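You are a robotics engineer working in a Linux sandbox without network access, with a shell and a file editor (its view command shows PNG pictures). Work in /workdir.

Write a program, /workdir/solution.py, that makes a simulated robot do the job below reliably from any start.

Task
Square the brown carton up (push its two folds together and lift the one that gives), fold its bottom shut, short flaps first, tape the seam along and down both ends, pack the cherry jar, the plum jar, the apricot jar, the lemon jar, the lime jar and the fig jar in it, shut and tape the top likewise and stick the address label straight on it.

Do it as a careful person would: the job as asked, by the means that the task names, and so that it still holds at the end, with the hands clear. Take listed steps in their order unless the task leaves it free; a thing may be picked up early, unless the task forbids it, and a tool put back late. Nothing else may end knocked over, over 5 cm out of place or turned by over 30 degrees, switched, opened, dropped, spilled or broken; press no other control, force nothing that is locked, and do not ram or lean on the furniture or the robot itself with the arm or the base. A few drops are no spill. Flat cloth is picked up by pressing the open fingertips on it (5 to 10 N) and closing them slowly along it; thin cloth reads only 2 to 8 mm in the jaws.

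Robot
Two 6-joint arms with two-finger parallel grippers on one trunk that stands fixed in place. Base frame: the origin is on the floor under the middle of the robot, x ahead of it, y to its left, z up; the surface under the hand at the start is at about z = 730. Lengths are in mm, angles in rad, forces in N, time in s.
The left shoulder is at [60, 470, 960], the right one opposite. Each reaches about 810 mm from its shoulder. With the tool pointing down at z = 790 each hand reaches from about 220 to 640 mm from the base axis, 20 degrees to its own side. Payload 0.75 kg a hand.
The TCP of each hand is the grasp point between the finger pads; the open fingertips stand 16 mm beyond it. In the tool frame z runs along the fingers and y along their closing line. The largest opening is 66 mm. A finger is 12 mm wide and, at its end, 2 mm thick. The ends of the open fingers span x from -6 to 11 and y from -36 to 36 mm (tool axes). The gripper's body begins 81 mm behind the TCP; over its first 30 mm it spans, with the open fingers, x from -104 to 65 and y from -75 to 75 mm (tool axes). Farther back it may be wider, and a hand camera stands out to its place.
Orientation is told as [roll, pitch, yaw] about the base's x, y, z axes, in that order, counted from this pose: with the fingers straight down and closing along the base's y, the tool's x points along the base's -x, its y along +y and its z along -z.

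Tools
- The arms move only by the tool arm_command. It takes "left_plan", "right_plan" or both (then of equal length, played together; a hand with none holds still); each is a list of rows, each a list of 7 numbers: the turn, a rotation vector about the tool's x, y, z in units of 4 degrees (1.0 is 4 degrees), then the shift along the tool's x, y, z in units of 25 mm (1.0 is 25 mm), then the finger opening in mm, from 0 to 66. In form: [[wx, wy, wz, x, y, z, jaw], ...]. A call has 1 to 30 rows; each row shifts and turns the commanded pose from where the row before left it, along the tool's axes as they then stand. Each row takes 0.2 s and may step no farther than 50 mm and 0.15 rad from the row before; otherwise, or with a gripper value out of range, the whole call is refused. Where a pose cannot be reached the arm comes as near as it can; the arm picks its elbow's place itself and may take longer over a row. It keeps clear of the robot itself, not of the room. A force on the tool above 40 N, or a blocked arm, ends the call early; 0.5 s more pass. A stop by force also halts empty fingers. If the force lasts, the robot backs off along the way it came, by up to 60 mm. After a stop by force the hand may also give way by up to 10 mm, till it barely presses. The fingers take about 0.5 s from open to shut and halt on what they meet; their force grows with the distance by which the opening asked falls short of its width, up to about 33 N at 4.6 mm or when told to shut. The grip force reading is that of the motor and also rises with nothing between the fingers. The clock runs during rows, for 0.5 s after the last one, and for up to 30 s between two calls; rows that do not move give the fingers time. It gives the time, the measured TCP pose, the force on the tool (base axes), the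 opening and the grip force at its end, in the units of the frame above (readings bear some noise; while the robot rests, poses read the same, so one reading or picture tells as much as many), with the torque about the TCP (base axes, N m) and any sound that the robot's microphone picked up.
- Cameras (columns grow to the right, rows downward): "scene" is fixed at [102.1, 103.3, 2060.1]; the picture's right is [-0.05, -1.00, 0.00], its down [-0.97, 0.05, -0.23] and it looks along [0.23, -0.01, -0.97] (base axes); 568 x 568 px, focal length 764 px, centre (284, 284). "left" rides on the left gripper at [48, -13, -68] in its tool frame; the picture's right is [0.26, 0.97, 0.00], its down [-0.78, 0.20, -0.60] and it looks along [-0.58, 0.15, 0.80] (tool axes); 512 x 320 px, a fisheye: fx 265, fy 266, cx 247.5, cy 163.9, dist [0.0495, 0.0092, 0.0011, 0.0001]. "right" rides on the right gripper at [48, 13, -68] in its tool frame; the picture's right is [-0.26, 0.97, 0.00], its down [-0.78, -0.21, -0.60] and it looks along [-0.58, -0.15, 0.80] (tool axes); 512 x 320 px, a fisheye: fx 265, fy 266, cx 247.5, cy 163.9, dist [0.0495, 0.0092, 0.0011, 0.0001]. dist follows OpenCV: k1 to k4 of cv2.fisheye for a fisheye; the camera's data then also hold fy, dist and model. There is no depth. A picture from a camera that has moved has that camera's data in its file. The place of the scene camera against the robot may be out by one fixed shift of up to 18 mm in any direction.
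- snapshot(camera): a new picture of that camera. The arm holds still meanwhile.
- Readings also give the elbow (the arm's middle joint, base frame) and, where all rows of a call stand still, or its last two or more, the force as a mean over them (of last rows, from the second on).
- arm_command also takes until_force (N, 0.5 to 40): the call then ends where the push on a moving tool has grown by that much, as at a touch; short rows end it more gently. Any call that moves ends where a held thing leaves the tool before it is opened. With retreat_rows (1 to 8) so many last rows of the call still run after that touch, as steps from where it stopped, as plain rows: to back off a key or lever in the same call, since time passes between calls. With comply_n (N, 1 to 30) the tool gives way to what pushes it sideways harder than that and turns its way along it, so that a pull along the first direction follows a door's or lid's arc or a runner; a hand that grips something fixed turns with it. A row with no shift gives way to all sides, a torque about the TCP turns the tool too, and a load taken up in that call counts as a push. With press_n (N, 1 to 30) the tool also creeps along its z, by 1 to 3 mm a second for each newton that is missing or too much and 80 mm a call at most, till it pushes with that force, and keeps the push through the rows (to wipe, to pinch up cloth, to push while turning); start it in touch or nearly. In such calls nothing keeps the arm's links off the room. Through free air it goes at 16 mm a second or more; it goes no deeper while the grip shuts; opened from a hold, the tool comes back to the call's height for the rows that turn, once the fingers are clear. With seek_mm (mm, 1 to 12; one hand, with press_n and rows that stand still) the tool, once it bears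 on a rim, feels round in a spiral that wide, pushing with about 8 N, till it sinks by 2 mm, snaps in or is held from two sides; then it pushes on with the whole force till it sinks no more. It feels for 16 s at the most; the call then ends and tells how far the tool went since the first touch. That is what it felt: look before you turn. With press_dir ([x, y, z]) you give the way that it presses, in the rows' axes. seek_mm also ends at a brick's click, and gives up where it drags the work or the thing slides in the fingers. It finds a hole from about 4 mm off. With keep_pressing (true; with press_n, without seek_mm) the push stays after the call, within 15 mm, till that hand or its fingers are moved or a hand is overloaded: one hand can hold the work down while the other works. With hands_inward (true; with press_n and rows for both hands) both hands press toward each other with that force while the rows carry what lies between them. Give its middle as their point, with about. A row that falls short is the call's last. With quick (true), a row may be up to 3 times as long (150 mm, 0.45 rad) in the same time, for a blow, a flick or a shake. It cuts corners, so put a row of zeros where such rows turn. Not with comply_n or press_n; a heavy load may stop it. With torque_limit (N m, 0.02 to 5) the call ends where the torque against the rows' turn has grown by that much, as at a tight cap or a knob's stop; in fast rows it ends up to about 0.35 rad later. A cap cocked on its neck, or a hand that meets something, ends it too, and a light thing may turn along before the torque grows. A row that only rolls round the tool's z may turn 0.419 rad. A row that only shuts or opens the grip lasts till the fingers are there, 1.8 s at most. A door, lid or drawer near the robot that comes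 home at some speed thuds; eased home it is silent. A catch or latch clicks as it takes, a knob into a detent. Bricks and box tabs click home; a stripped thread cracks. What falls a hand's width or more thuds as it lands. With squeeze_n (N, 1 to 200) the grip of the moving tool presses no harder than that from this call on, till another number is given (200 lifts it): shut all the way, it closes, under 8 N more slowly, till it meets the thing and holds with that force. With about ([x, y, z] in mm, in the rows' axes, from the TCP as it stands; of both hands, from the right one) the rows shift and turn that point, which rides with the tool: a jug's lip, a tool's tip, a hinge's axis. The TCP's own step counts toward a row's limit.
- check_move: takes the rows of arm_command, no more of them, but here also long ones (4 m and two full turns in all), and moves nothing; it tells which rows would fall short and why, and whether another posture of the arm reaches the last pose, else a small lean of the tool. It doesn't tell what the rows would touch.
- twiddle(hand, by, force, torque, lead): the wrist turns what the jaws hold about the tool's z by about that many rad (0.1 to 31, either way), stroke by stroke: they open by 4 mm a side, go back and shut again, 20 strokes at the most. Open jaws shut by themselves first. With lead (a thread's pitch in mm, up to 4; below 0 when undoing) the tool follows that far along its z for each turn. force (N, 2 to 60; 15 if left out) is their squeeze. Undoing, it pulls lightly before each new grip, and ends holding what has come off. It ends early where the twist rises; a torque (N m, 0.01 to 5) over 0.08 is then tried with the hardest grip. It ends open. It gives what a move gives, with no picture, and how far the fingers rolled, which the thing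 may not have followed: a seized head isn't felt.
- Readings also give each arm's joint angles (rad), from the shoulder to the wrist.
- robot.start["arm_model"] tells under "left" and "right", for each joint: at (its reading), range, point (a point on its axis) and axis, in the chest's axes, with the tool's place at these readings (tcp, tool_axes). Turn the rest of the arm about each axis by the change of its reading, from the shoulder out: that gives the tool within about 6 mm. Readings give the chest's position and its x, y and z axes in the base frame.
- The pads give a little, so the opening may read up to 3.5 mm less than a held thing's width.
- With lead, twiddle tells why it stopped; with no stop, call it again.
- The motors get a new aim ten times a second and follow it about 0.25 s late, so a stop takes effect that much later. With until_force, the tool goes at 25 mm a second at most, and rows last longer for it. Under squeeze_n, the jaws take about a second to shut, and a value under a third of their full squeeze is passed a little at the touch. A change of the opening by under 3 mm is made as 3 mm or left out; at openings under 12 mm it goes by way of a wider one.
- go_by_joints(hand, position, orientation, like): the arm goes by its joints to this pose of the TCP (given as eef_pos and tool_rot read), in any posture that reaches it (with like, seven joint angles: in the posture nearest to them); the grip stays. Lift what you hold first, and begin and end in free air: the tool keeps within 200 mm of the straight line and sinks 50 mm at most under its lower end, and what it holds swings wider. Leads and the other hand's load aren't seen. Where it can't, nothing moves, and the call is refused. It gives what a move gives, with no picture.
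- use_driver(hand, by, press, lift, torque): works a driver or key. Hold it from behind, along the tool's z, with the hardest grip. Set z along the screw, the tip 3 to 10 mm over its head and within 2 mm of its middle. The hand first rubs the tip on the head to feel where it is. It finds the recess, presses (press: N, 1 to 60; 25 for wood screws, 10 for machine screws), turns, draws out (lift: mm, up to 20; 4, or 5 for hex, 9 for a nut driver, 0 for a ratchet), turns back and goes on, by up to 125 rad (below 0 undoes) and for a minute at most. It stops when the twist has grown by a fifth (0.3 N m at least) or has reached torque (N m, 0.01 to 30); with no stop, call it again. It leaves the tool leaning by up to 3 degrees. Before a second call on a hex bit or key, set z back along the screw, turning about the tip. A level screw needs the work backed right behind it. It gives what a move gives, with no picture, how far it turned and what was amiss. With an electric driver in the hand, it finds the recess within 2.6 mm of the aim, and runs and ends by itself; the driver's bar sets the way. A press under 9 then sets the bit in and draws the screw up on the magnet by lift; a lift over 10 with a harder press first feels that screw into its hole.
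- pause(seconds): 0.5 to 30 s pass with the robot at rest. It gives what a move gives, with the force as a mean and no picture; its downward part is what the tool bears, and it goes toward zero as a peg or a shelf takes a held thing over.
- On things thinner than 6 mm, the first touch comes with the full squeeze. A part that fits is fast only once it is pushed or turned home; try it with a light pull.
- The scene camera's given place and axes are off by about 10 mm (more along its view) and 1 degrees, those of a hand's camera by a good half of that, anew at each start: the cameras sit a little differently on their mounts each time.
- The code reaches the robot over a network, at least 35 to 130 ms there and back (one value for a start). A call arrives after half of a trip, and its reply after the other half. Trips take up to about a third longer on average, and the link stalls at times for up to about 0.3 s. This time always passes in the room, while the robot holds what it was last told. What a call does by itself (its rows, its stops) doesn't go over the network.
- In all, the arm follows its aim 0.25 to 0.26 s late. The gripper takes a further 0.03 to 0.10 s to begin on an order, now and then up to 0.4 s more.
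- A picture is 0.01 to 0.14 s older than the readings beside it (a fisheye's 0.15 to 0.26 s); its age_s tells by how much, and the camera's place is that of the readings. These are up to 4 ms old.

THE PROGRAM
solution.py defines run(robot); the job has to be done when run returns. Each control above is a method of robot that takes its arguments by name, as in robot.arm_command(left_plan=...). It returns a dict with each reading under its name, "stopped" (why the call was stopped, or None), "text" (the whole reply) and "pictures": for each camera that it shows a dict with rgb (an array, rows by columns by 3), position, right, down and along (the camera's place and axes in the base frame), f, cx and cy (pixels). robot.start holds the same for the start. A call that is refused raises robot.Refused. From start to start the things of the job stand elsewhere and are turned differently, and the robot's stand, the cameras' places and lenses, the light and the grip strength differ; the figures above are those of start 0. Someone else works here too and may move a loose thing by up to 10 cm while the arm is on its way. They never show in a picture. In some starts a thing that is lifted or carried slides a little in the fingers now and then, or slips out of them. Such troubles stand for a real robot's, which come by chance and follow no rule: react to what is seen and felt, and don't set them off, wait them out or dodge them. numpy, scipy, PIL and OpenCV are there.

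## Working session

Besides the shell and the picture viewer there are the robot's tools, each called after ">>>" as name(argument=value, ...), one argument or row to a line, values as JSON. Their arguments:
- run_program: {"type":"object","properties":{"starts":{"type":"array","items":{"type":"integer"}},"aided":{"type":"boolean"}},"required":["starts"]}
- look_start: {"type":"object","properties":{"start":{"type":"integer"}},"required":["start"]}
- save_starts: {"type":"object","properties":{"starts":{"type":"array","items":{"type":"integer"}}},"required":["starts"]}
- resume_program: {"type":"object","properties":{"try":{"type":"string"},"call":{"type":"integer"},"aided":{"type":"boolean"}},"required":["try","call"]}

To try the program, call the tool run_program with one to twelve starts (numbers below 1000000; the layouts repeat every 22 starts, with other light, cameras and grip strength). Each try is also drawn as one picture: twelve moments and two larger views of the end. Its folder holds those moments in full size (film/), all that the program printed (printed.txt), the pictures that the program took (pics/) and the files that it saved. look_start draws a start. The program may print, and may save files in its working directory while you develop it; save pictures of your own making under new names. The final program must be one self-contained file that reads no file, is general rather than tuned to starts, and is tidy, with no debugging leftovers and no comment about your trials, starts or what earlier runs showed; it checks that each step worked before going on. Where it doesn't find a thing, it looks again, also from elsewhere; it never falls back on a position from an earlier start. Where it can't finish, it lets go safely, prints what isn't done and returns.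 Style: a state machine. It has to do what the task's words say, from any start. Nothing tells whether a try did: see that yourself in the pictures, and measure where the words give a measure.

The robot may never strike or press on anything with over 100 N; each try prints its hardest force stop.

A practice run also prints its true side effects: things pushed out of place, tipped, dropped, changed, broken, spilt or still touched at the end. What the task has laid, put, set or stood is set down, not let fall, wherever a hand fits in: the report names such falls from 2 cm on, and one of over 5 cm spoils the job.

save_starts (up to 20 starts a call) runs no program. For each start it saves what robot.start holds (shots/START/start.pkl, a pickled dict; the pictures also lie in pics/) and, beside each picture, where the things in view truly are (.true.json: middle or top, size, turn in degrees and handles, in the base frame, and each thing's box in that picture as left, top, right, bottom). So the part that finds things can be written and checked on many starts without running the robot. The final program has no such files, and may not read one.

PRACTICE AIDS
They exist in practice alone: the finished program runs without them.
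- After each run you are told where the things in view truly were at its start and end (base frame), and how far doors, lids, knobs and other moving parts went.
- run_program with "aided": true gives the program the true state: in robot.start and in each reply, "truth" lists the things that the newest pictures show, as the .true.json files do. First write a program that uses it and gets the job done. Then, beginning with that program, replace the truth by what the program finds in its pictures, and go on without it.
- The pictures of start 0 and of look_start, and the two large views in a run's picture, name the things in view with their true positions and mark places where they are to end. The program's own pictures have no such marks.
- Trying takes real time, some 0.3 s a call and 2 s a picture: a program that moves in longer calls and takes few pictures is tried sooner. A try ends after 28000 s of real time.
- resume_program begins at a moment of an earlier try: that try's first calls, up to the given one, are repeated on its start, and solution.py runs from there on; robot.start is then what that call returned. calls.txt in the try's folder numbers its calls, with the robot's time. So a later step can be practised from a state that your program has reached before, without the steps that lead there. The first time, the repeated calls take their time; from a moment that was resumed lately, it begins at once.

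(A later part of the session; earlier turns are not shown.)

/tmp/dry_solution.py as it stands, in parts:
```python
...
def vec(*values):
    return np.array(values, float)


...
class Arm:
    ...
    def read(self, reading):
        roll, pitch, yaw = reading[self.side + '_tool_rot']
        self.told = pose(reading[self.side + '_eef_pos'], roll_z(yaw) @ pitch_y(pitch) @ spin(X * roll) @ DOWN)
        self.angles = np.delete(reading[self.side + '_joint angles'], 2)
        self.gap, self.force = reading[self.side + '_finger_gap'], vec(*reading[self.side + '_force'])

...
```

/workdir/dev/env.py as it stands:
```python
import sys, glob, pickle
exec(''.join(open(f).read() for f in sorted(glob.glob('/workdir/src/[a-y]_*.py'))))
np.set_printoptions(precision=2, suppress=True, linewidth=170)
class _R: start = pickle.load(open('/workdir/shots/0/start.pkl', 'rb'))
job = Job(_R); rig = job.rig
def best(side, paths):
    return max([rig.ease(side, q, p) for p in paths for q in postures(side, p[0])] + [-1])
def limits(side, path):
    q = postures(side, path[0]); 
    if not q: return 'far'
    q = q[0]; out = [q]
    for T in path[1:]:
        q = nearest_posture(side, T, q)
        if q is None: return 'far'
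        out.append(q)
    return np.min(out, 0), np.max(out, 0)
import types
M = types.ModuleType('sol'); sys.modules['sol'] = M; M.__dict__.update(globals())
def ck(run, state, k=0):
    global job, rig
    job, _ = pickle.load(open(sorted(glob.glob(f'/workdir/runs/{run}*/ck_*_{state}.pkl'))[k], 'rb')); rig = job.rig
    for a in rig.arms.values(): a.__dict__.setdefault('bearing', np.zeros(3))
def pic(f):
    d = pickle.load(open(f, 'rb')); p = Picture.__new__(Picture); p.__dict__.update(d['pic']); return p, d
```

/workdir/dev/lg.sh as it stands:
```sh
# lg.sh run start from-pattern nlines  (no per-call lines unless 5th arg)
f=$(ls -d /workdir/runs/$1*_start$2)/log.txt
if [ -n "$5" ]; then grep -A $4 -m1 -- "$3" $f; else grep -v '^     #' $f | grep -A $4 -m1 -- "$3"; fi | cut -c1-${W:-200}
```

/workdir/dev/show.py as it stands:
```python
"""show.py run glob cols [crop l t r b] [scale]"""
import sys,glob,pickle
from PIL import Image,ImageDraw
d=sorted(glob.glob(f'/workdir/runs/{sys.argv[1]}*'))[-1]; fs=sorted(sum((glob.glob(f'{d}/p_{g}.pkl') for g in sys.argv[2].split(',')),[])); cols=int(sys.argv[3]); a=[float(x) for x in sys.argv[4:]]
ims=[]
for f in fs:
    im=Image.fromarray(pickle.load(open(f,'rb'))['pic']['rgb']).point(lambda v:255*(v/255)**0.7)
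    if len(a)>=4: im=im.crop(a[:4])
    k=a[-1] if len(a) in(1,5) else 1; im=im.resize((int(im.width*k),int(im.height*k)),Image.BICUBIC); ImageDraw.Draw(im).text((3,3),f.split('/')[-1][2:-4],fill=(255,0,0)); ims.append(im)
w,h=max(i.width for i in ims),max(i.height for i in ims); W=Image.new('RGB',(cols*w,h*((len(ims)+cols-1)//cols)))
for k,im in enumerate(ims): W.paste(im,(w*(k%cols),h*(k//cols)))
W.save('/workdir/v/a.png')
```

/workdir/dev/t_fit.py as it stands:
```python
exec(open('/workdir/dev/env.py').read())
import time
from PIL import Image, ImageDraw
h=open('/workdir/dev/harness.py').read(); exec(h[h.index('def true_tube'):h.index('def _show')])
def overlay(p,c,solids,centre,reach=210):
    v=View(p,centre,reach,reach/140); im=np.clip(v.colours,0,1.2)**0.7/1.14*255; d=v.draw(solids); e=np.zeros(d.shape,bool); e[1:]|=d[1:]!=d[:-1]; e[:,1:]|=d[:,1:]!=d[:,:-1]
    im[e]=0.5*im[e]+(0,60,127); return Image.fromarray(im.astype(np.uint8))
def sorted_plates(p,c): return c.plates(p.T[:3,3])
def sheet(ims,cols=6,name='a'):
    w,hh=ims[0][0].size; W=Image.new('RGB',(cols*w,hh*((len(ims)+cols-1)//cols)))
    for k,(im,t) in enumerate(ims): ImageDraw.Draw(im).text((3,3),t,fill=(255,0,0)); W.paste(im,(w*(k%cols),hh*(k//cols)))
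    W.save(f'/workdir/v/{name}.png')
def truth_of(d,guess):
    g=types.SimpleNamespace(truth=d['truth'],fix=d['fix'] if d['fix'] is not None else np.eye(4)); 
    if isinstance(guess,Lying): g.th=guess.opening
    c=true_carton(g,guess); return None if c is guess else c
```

```bash
cd /workdir; sh dev/lg.sh 096 17 '^lay_label' 40 all | cut -c1-170; python3 - <<'EOF'
from PIL import Image
im=Image.open('/workdir/runs/096_start17/film.png'); print(im.size); w,h=im.size; im.crop((0,int(h*0.55),w,h)).save('/workdir/v/a.png')
EOF
```

```text
lay_label @750
     #751 r n4 lag[1,-1,24] 1d dq[-0.0,-2.2,-0.8,3.0,1.4,-3.1] F[-1,0,-3] g0.0
     #753 r n15 lag[0,-1,-4] 1d dq[-0.1,0.3,0.5,0.9,0.1,-0.2] F[1,1,2] g0.0
     #754 r n1 lag[0,2,14] 1d dq[0.1,-1.6,0.2,0.6,0.1,0.0] F[4,3,-3] g0.0
     #755 r n1 lag[4,1,0] 0d dq[-0.1,0.3,-0.7,-0.2,-0.1,0.6] F[-4,-3,2] g0.0
     #756 r n1 lag[0,-1,16] 2d dq[-0.1,-2.0,0.4,-0.1,0.4,0.1] F[4,4,-3] g0.0
     #758 r n10 lag[-3,-4,-9] 2d dq[0.0,0.4,1.0,0.3,-0.0,0.0] F[0,-3,8] g0.0
  [1196] laid R e[3,2,5] 1d F[0,-3,8] g0 S[366,28,39,0,90,90,90,90] t[-0.0,0.0,842.97]
     #759 l n10 lag[-2,-6,7] 1d dq[0.5,-0.3,-0.6,0.5,-0.3,0.3] F[-8,8,-2] g39.9
     #760 l n1 lag[-3,-3,23] 2d dq[0.3,-2.9,1.1,0.2,-0.5,-0.2] F[0,0,-2] g39.9
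     #761 l n1 lag[-2,-1,24] 2d dq[0.0,-3.0,1.0,0.2,-0.2,-0.5] F[8,-7,1] g39.9
     #762 l n1 lag[-1,-4,30] 3d dq[0.1,-2.6,-0.9,0.6,0.5,-0.0] F[9,-8,0] g39.9
     #763 l n4 lag[0,-2,3] 1d dq[0.0,-0.4,0.2,0.3,-0.2,-0.7] F[-3,4,1] g39.9
     #764 l n4 lag[-2,2,-13] 1d dq[0.1,0.9,0.7,-0.5,-0.4,-0.3] F[6,-3,20] g39.5
  [1203] pressed L e[-4,-3,0] 1d F[6,-3,20] g40 R e[3,2,5] 1d F[1,0,7] g0 S[366,28,39,0,90,90,90,90] t[-0.0,0.0,842.97]
     #765 l n2 lag[1,-4,26] 3d dq[0.1,-3.1,0.9,0.3,-0.6,-0.6] F[-2,1,-2] g39.9
     #766 l n2 lag[-1,-5,30] 3d dq[0.2,-3.7,1.4,0.6,-0.8,-0.1] F[11,-10,0] g39.9
     #767 l n4 lag[-5,1,-12] 1d dq[0.3,0.2,1.7,-0.3,-1.0,-0.5] F[-7,10,13] g39.5
  [1207] pressed L e[-1,-2,0] 0d F[-7,10,13] g40 R e[3,2,5] 1d F[0,1,8] g0 S[366,28,39,0,90,90,90,90] t[-0.0,0.0,842.97]
     #768 l n2 lag[2,-6,33] 4d dq[0.1,-3.3,-0.1,0.3,-0.1,-0.4] F[1,0,-3] g39.9
     #769 l n2 lag[1,-6,29] 3d dq[0.1,-3.2,0.4,0.6,-0.4,-0.1] F[10,-11,0] g39.9
     #770 l n4 lag[-3,2,-14] 1d dq[0.1,0.5,1.4,-0.4,-1.0,-0.6] F[-3,3,14] g39.5
  [1210] pressed L e[-3,-3,2] 1d F[-3,3,14] g40 R e[3,2,5] 1d F[2,2,6] g0 S[366,28,39,0,90,90,90,90] t[-0.0,0.0,842.97]
     #771 l n2 lag[3,-8,33] 4d dq[0.2,-3.0,-0.6,0.4,-0.3,0.1] F[0,0,-4] g39.9
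     #772 l n3 lag[0,-2,32] 4d dq[0.0,-3.5,0.7,0.4,-0.6,-0.4] F[0,1,-3] g39.9
     #773 r n2 lag[-5,-4,-16] 3d dq[0.0,1.0,1.0,-0.2,-0.5,0.5] F[-1,0,4] g13.6
     #774 r n14 lag[-1,-1,11] 1d dq[-0.1,-1.6,0.5,-0.0,0.3,-0.1] F[2,1,-4] g14.0
TROUBLE lay_label arm_command was refused: the controller broke the call off; the robot may have moved [2114, 875, 2292, 863, 851, 404, 2148, 339]
  [1217] at L e[-5,-5,-3] 1d F[0,0,-2] g40 S[365,28,39,0,90,90,90,90] t[0.0,0.0,842.96]
recover @776
     #778 l n2 lag[-1,-3,18] 2d dq[0.2,-2.4,1.1,0.2,-1.0,-0.2] F[0,1,1] g49.7
     #779 r n4 lag[29,-70,8] 19d dq[-3.7,-6.6,-1.3,-19.0,3.5,7.7] F[1,0,2] g24.1
TROUBLE recover the left hand cannot reach [406.  14. 957.] [1386, 894, 378]
  [1226] at L e[-1,1,-8] 1d F[1,0,1] g50 R e[-30,69,0] 19d F[1,0,2] g24 S[365,28,39,0,90,90,90,90] t[0.0,0.0,842.96]
recover @780
     #782 l n2 lag[0,-2,19] 2d dq[0.1,-2.3,0.6,0.2,-0.4,-0.2] F[-10,10,-2] g59.8
     #783 r n4 lag[33,-63,-11] 19d dq[-5.1,-7.1,0.6,-18.7,0.1,8.3] F[-3,-4,-1] g33.9
TROUBLE recover the left hand cannot reach [406.  15. 948.] [1386, 894, 378]
  [1229] at L e[-1,0,-9] 1d F[-10,9,-1] g60 R e[-34,62,20] 19d F[-3,-4,-1] g34 S[365,28,39,0,90,90,90,90] t[0.0,0.0,842.96]
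recover @784
     #786 l n2 lag[-1,-2,19] 2d dq[0.1,-3.3,2.6,0.2,-1.6,-0.5] F[-9,10,-1] g65.8
(1280, 1000)
```

View /workdir/v/a.png

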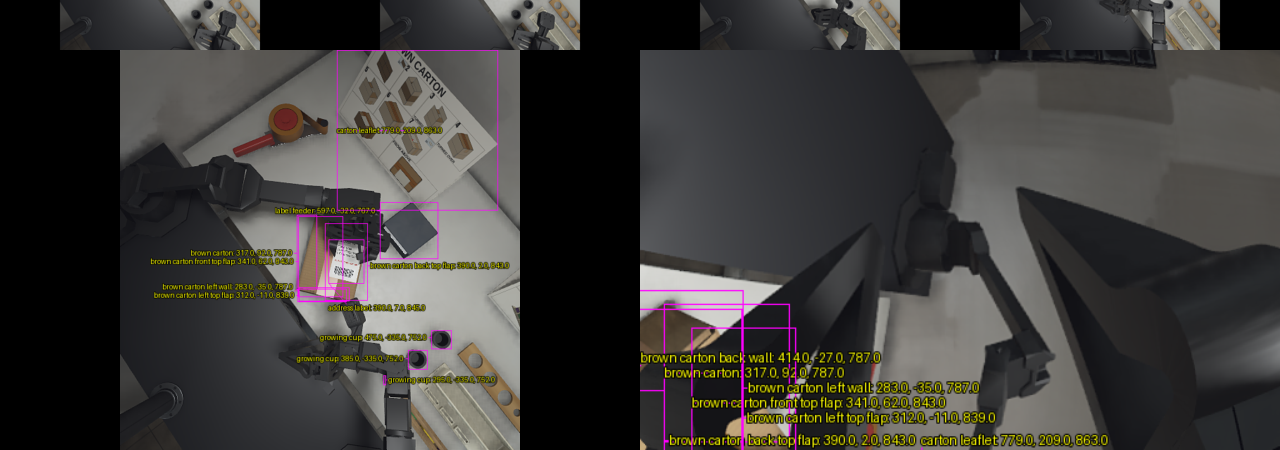

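```bash
cd /workdir; ls -l --time-style=full-iso runs/089_start0/{p_7*,ck_7*} runs/096_start17/p_7[3-9]* | awk '{print substr($7,1,8), $9}' | sed 's/runs.//' | sort | tr '\n' ' '; echo; sed -n '754,781p' runs/089_start0/calls.txt | tr '\n' ';'; echo;  sed -n '756,790p' runs/096_start17/calls.txt | tr '\n' ';'; ls runs/096_start17 | grep -v '^p_\|^ck_'; ls -l --time-style=full-iso runs/096_start17/pics | tail -8
```

```text
16:19:26 089_start0/p_702_left.pkl 16:19:55 089_start0/ck_713_return_gun.pkl 16:19:55 089_start0/p_713_scene.pkl 16:20:21 089_start0/p_721_scene.pkl 16:20:30 089_start0/p_727_left.pkl 16:20:39 089_start0/p_733_right.pkl 16:20:41 089_start0/ck_734_fetch_label.pkl 16:20:57 089_start0/p_744_right.pkl 16:21:04 089_start0/p_748_right.pkl 16:21:07 089_start0/p_750_scene.pkl 16:21:14 089_start0/p_753_right.pkl 16:21:15 089_start0/ck_754_lay_label.pkl 16:21:15 089_start0/p_754_scene.pkl 16:21:20 089_start0/p_758_scene.pkl 16:21:25 089_start0/p_760_scene.pkl 16:21:45 089_start0/p_769_left.pkl 16:21:53 089_start0/p_773_left.pkl 16:22:08 089_start0/p_778_left.pkl 16:22:11 089_start0/ck_780_end.pkl 16:22:11 089_start0/p_780_scene.pkl 18:03:36 096_start17/p_730_scene.pkl 18:03:38 096_start17/p_731_scene.pkl 18:03:41 096_start17/p_734_left.pkl 18:03:42 096_start17/p_735_right.pkl 18:04:08 096_start17/p_757_scene.pkl 18:19:40 096_start17/p_776_scene.pkl 18:28:40 096_start17/p_780_scene.pkl 18:38:21 096_start17/p_784_scene.pkl 18:47:27 096_start17/p_788_scene.pkl 
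754 1307.9 s snapshot;755 1310.0 s arm_command;756 1310.9 s arm_command;757 1311.7 s arm_command;758 1311.8 s snapshot;759 1314.5 s arm_command;760 1314.6 s snapshot;761 1317.3 s arm_command;762 1318.1 s arm_command;763 1319.0 s arm_command;764 1319.9 s arm_command;765 1321.3 s arm_command;766 1322.5 s arm_command;767 1324.2 s arm_command;768 1325.3 s pause;769 1325.4 s snapshot;770 1326.7 s arm_command;771 1328.5 s arm_command;772 1329.6 s pause;773 1329.7 s snapshot;774 1335.8 s arm_command;775 1338.1 s arm_command;776 1339.7 s arm_command;777 1340.8 s pause;778 1340.9 s snapshot;779 1343.6 s arm_command;780 1343.8 s snapshot;
756 1193.0 s arm_command;757 1193.1 s snapshot;758 1195.7 s arm_command;759 1198.3 s arm_command;760 1199.1 s arm_command;761 1199.8 s arm_command;762 1200.6 s arm_command;763 1201.9 s arm_command;764 1203.3 s arm_command;765 1204.3 s arm_command;766 1205.3 s arm_command;767 1206.7 s arm_command;768 1207.6 s arm_command;769 1208.6 s arm_command;770 1209.9 s arm_command;771 1210.9 s arm_command;772 1212.0 s arm_command;773 1214.0 s arm_command;774 1217.4 s arm_command;775 1221.6 s snapshot;776 1223.2 s pause;777 1224.1 s arm_command;778 1225.5 s arm_command;779 1225.5 s snapshot;780 1227.1 s pause;781 1228.0 s arm_command;782 1229.4 s arm_command;783 1229.6 s snapshot;784 1231.2 s pause;785 1232.1 s arm_command;786 1233.5 s arm_command;787 1233.5 s snapshot;calls.txt
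film
film.png
log.txt
pics
printed.txt
solution.py
-rw-r--r-- 1 agent agent    196 1970-01-01 00:00:00.000000000 +0000 819_scene.json
-rw-r--r-- 1 agent agent 507817 1970-01-01 00:00:00.000000000 +0000 819_scene.png
-rw-r--r-- 1 agent agent    196 1970-01-01 00:00:00.000000000 +0000 823_scene.json
-rw-r--r-- 1 agent agent 509422 1970-01-01 00:00:00.000000000 +0000 823_scene.png
-rw-r--r-- 1 agent agent    196 1970-01-01 00:00:00.000000000 +0000 827_scene.json
-rw-r--r-- 1 agent agent 511375 1970-01-01 00:00:00.000000000 +0000 827_scene.png
-rw-r--r-- 1 agent agent    196 1970-01-01 00:00:00.000000000 +0000 831_scene.json
-rw-r--r-- 1 agent agent 512415 1970-01-01 00:00:00.000000000 +0000 831_scene.png
```

```bash
cd /workdir; python3 - <<'EOF'
import pickle,glob
from PIL import Image
exec(open('/workdir/dev/t_fit.py').read())
ims=[]
for f in ['096_start17/p_757_scene','096_start17/p_776_scene','096_start17/p_788_scene','089_start0/p_760_scene','089_start0/p_780_scene','089_start0/p_778_left']:
    p,d=pic(f'runs/{f}.pkl'); t=d['truth'].get('address label'); print(f,t)
    ims.append((overlay(p,None,[],vec(*t['centre']) if t else vec(380,0,845),110).resize((420,420),Image.BICUBIC),f))
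sheet(ims,3)
EOF
ls runs/096_start17/film
```

```text
096_start17/p_757_scene {'name': 'address label', 'centre': [399.0, 15.0, 880.0], 'size': [76.0, 114.0, 0.0], 'yaw': -51.0, 'tilt': 37, 'foot_top_z': [849.0, 912.0]}
096_start17/p_776_scene {'name': 'address label', 'centre': [390.0, 7.0, 845.0], 'size': [76.0, 114.0, 0.0], 'yaw': -51.0, 'tilt': 0, 'foot_top_z': [845.0, 846.0]}
096_start17/p_788_scene {'name': 'address label', 'centre': [390.0, 7.0, 845.0], 'size': [76.0, 114.0, 0.0], 'yaw': -51.0, 'tilt': 0, 'foot_top_z': [845.0, 846.0]}
089_start0/p_760_scene {'name': 'address label', 'centre': [379.0, 5.0, 853.0], 'size': [76.0, 114.0, 0.0], 'yaw': -58.0, 'tilt': 1, 'foot_top_z': [844.0, 861.0]}
089_start0/p_780_scene {'name': 'address label', 'centre': [332.0, -27.0, 845.0], 'size': [76.0, 114.0, 0.0], 'yaw': -60.0, 'tilt': 0, 'foot_top_z': [844.0, 845.0]}
089_start0/p_778_left {'name': 'address label', 'centre': [332.0, -27.0, 845.0], 'size': [76.0, 114.0, 0.0], 'yaw': -60.0, 'tilt': 0, 'foot_top_z': [844.0, 845.0]}
00_0s.png
01_66s.png
02_130s.png
03_293s.png
04_438s.png
05_573s.png
06_694s.png
07_894s.png
08_1016s.png
09_1159s.png
10_1226s.png
11_1234s.png
```

View /workdir/v/a.png

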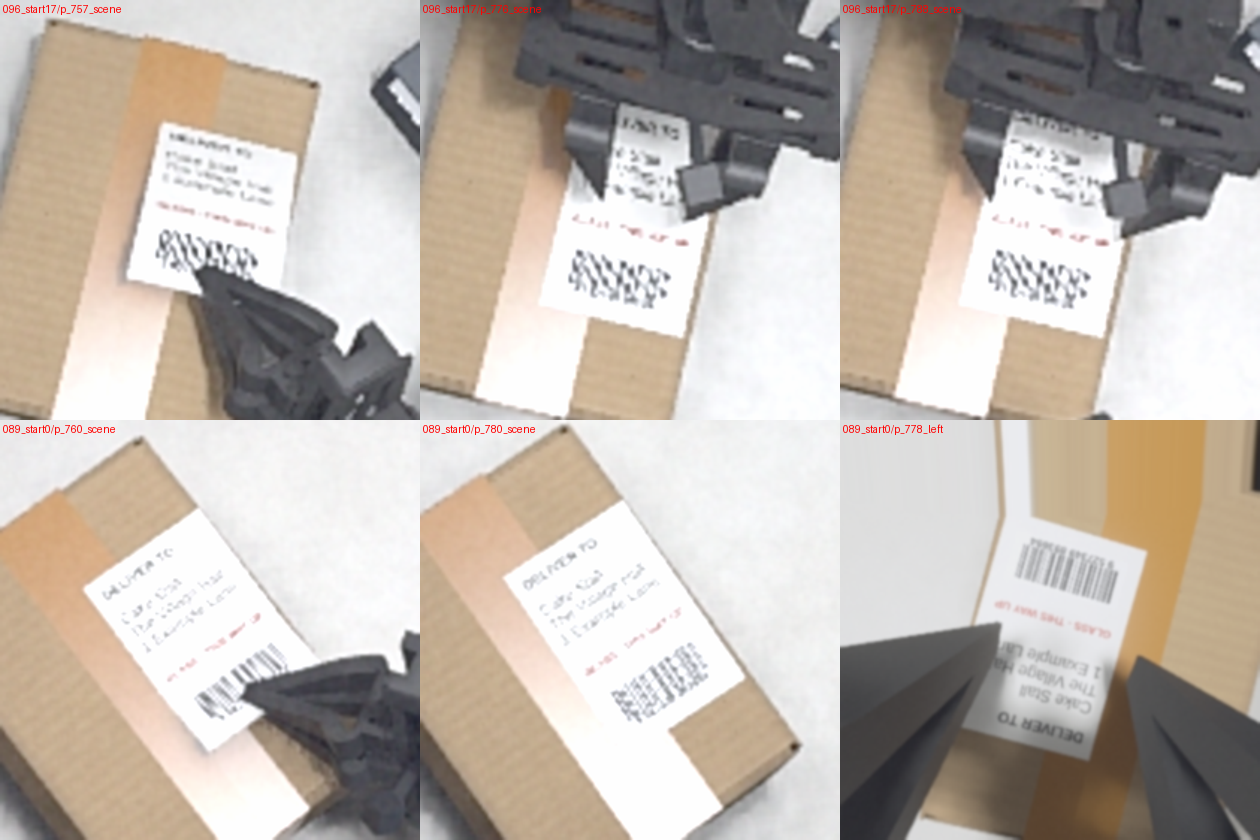

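```bash
cd /workdir; grep -B12 -A14 -m1 'TROUBLE make_room' runs/096_start0/log.txt | cut -c1-165; echo; grep -B8 -A3 -m1 'TROUBLE fetch_gun' runs/096_start0/log.txt | cut -c1-210; echo;  grep -B8 -A2 -m2 'TROUBLE fetch_gun' runs/096_start9/log.txt | cut -c1-210; echo; grep -B9 -m1 'TROUBLE make_room' runs/096_start14/log.txt | cut -c1-165
```

```text
     #32 r n8 lag[1,8,-5] 1d dq[0.3,1.4,-1.2,0.7,-0.7,-0.3] F[-4,-4,0] g66.0
     #33 r n1 lag[1,6,-4] 1d dq[0.1,1.1,-0.9,1.0,-0.4,-0.6] F[-3,-4,1] g66.0
     #34 r n1 lag[1,2,8] 1d dq[-0.1,-1.0,-0.1,0.5,0.2,-0.1] F[4,6,-3] g66.0
     #35 r n1 lag[2,7,12] 2d dq[0.1,-1.0,-0.9,0.8,-0.1,-0.2] F[0,0,-3] g66.0
     #36 r n2 lag[-2,1,-7] 1d dq[0.1,1.0,-0.3,0.9,-0.1,-0.5] F[1,0,2] g66.0
     #39 r n6 lag[0,4,-3] 1d dq[0.0,0.8,-0.6,1.0,-0.4,-0.3] F[-3,-5,2] g66.0
  [55] at jar R e[1,2,-1] 0d F[-3,-5,2] g66 L[408,257,0,2] t[0.01,1.0,0.0]
     #40 r n3 lag[-2,3,-4] 1d dq[0.1,0.6,-0.3,1.0,-0.2,-0.1] F[-2,-3,1] g46.8
     #41 r n6 lag[1,7,16] 2d dq[0.2,-1.3,-1.1,0.6,0.7,-0.0] F[0,-1,-3] g48.0
  [58] lifted R e[0,3,-2] 0d F[0,-1,-3] g48 L[408,257,0,2] t[0.01,1.0,0.0]
  note: ['stopped in row 1 (right hand): the held thing left the tool; the commanded pose is now the measured one']
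     #42 r n5 lag[17,-108,4] 1d dq[-12.5,-11.6,17.3,4.3,-6.8,-14.6] F[-2,-2,-1] g0.0
TROUBLE make_room a move was cut short: stopped in row 1 (right hand): the held thing left the tool; the commanded pose is now the measured one [1596, 1589, 1576, 86
  [59] at R e[0,0,1] 0d F[-2,-2,-1] g0 L[408,257,0,2] t[0.01,1.0,0.0]
recover @43
     #45 l n2 lag[-1,2,2] 1d dq[-0.2,-0.8,0.3,0.1,-0.3,0.2] F[5,-3,2] g66.0
     #46 r n2 lag[0,1,3] 0d dq[0.0,-0.3,-0.1,0.2,0.0,-0.1] F[0,0,0] g10.0
     #47 r n10 lag[0,-1,13] 2d dq[-0.1,-1.4,-0.1,0.1,0.0,-0.0] F[0,0,-3] g10.0
     #48 l n4 lag[3,-3,0] 0d dq[-0.1,0.4,-0.5,0.2,-0.2,-0.0] F[-3,4,-4] g66.0
     #48 r n4 lag[-2,3,-3] 1d dq[0.1,0.8,-0.9,0.4,0.5,-0.2] F[-5,-9,-4] g66.0
     #52 l n10 lag[0,-1,3] 1d dq[0.1,-0.7,0.0,-0.0,-0.5,0.7] F[4,-3,3] g66.0
     #52 r n10 lag[-1,-4,1] 1d dq[-0.2,-0.6,0.3,-0.6,0.3,0.2] F[3,2,3] g66.0
  [72] look 47-53 [0.98] L[408,258,0,2] err[-0.7,1.4,0.0,-0.4]
make_room @53
     #54 r n9 lag[0,3,-5] 0d dq[0.1,0.8,-0.3,0.2,-0.8,-0.4] F[-2,-5,0] g66.0
     #55 r n1 lag[0,-5,-9] 1d dq[-0.5,0.6,0.6,0.3,-0.2,-0.5] F[0,1,2] g66.0
     #56 r n1 lag[5,3,14] 1d dq[-0.4,-1.3,-0.7,0.2,0.5,-0.2] F[-1,-1,-3] g66.0

     #354 l n1 lag[8,2,7] 2d dq[-0.3,-0.3,-0.8,-5.5,0.2,5.3] F[1,0,0] g55.6
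     #355 l n1 lag[3,-1,-4] 0d dq[0.1,1.4,-0.4,-7.8,-0.1,8.1] F[-4,-1,1] g55.6
     #356 l n1 lag[-1,1,3] 1d dq[0.2,-0.9,0.6,-5.3,0.4,5.2] F[6,0,-1] g55.6
     #357 l n19 lag[4,2,-3] 1d dq[-0.4,0.8,-0.7,-0.2,0.5,0.3] F[-3,0,4] g55.6
     #358 l n3 lag[3,2,-3] 0d dq[-0.6,0.8,-0.5,-1.0,0.3,0.4] F[-6,1,5] g21.6
  [546] pinched 21.6 L e[2,-8,0] 1d F[-6,1,5] g22 S[340,40,35,0,85,50,87,50] t[0.01,-0.01,917.4]
  note: ['stopped in row 16 (left hand): the held thing left the tool; the commanded pose is now the measured one']
     #359 l n30 lag[4,4,101] 2d dq[0.2,-17.7,-9.0,84.0,20.6,-84.6] F[0,-1,-1] g0.0
TROUBLE fetch_gun a move was cut short: stopped in row 16 (left hand): the held thing left the tool; the commanded pose is now the measured one [1867, 384, 408]
  [549] at L e[-1,0,0] 0d F[0,-1,-1] g0 S[339,40,35,0,85,50,87,50] t[0.0,-0.01,917.1] roller[439,214,-159] h180 ax[0,57]
recover @360
     #362 l n2 lag[2,0,2] 0d dq[0.0,-0.3,-0.1,1.7,0.0,-1.9] F[-1,0,0] g10.0

     #266 l n1 lag[-6,5,-6] 2d dq[0.0,0.4,0.5,0.5,1.4,-0.7] F[1,0,0] g55.8
     #267 l n1 lag[3,0,8] 1d dq[0.4,-1.1,-0.1,-1.4,1.1,1.4] F[2,1,-2] g55.8
     #268 l n1 lag[-6,1,-7] 2d dq[0.3,0.5,0.6,0.8,1.1,-0.8] F[0,1,1] g55.8
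     #269 l n11 lag[0,4,-3] 1d dq[-0.1,0.5,-0.1,2.1,0.4,-2.0] F[-3,1,3] g55.8
     #270 l n3 lag[-1,4,-3] 1d dq[-0.1,0.5,-0.1,2.3,0.4,-1.9] F[-2,0,3] g22.0
  [424] pinched 22.0 L e[3,-8,-1] 2d F[-2,0,3] g22 S[333,39,36,0,84,50,85,51] t[0.02,0.0,916.76]
     #271 l n17 lag[5,1,16] 2d dq[0.3,-1.4,-1.0,-2.0,0.9,1.7] F[1,0,-8] g22.0
  [429] grip
TROUBLE fetch_gun the tape gun does not show in the hand [1868, 1877]
  [429] at L e[-6,0,-8] 2d F[1,0,-9] g22 S[332,39,36,0,84,50,87,51] t[0.0,-0.0,917.06] roller[483,185,-23] h162 ax[14,55]
recover @274
--
     #387 l n1 lag[-4,1,-6] 1d dq[0.3,0.5,0.4,0.1,0.9,-0.0] F[2,-2,1] g55.8
     #388 l n1 lag[5,-1,10] 1d dq[0.9,-1.1,-0.8,0.4,1.6,0.1] F[1,2,-2] g55.8
     #389 l n1 lag[1,0,-3] 1d dq[0.6,0.7,-0.4,-2.0,1.1,2.0] F[-5,1,1] g55.8
     #390 l n17 lag[0,2,-3] 1d dq[0.2,0.6,0.0,2.2,0.5,-2.3] F[-4,0,3] g55.8
     #391 l n3 lag[-1,2,-3] 1d dq[0.2,0.5,0.0,2.4,0.4,-2.4] F[-5,0,3] g22.7
  [620] pinched 22.7 L e[7,-9,1] 2d F[-5,0,3] g23 S[328,44,35,0,84,89,85,90] t[0.01,-0.0,916.87]
  note: ['stopped in row 5 (left hand): the held thing left the tool; the commanded pose is now the measured one']
     #392 l n23 lag[-5,5,136] 2d dq[0.2,-21.5,-8.3,-69.1,-35.7,67.8] F[-1,0,1] g0.0
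TROUBLE fetch_gun a move was cut short: stopped in row 5 (left hand): the held thing left the tool; the commanded pose is now the measured one [1867, 384, 408]
  [622] at L e[0,0,1] 0d F[-1,0,1] g0 S[328,44,35,0,84,89,85,90] t[0.01,-0.0,916.87] roller[472,144,-158] h180 ax[0,57]
recover @393

     #141 r n2 lag[0,0,-7] 1d dq[-0.3,0.8,-0.2,1.1,-0.1,-0.9] F[-1,-1,2] g65.9
     #144 r n10 lag[0,-5,2] 1d dq[-1.1,-0.4,0.0,0.2,0.3,-0.3] F[5,2,3] g65.9
     #146 r n9 lag[3,4,-4] 1d dq[-0.3,1.0,-1.1,0.9,-0.3,-1.1] F[-3,-6,1] g65.9
     #147 r n2 lag[0,-1,-8] 1d dq[-0.3,0.8,0.0,0.9,-0.4,-0.9] F[0,0,2] g65.9
     #148 r n6 lag[2,2,-4] 1d dq[-0.4,0.7,-0.4,1.1,-0.6,-0.7] F[-3,-5,2] g65.9
  [201] at jar R e[1,2,0] 1d F[-3,-5,2] g66 L[475,326,-38,2] t[-0.0,1.0,-0.01]
     #149 r n3 lag[2,1,-4] 1d dq[-0.4,0.7,-0.4,1.0,-0.2,-0.7] F[-2,-2,1] g0.0
     #150 r n6 lag[6,5,18] 2d dq[-0.5,-1.5,-0.9,0.6,0.2,-0.2] F[-1,0,-4] g0.0
  [205] lifted R e[-1,1,-3] 1d F[-1,0,-4] g0 L[475,326,-38,2] t[-0.0,1.0,-0.01]
TROUBLE make_room the cherry jar is not in the hand [1596, 1589, 1575, 1542]
```

```bash
cd /workdir; ls runs/096_start14 | grep '^p_\|^ck' | tr '\n' ' '; python3 - <<'EOF'
exec(open('/workdir/dev/t_fit.py').read())
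for k in (0,-1):
    ck('096_start14','make_room',k); print({n:np.round(p[:2]).tolist() for n,p in job.jars.items()})
EOF
python3 dev/show.py 096_start14 '003*,02[4-9]*,13[5-9]*,14[0-5]*' 4 0.75
```

```text
ck_030_stand.pkl ck_031_recover.pkl ck_040_stand.pkl ck_047_recover.pkl ck_060_make_room.pkl ck_081_make_room.pkl ck_102_make_room.pkl ck_111_make_room.pkl ck_120_make_room.pkl ck_129_make_room.pkl ck_138_make_room.pkl ck_151_recover.pkl ck_161_make_room.pkl ck_170_make_room.pkl p_003_scene.pkl p_006_left.pkl p_007_right.pkl p_010_left.pkl p_011_right.pkl p_014_left.pkl p_015_right.pkl p_018_left.pkl p_019_right.pkl p_022_left.pkl p_023_right.pkl p_027_left.pkl p_029_scene.pkl p_030_scene.pkl p_031_scene.pkl p_037_left.pkl p_038_right.pkl p_040_scene.pkl p_047_scene.pkl p_057_left.pkl p_058_right.pkl p_060_scene.pkl p_065_right.pkl p_081_scene.pkl p_088_right.pkl p_102_scene.pkl p_109_right.pkl p_111_scene.pkl p_118_right.pkl p_120_scene.pkl p_127_right.pkl p_129_scene.pkl p_136_right.pkl p_138_scene.pkl p_143_right.pkl p_145_scene.pkl p_151_scene.pkl p_158_left.pkl p_159_right.pkl p_161_scene.pkl p_168_right.pkl p_170_scene.pkl p_177_right.pkl p_179_scene.pkl p_188_scene.pkl {'cherry': [364.0, 3.0], 'plum': [502.0, -194.0], 'apricot': [437.0, -70.0], 'lemon': [360.0, -154.0], 'lime': [456.0, 25.0], 'fig': [536.0, -47.0]}
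{'cherry': [362.0, 1.0], 'plum': [502.0, -194.0], 'apricot': [445.0, -140.0], 'lemon': [580.0, -200.0], 'lime': [456.0, 25.0], 'fig': [536.0, -47.0]}
```

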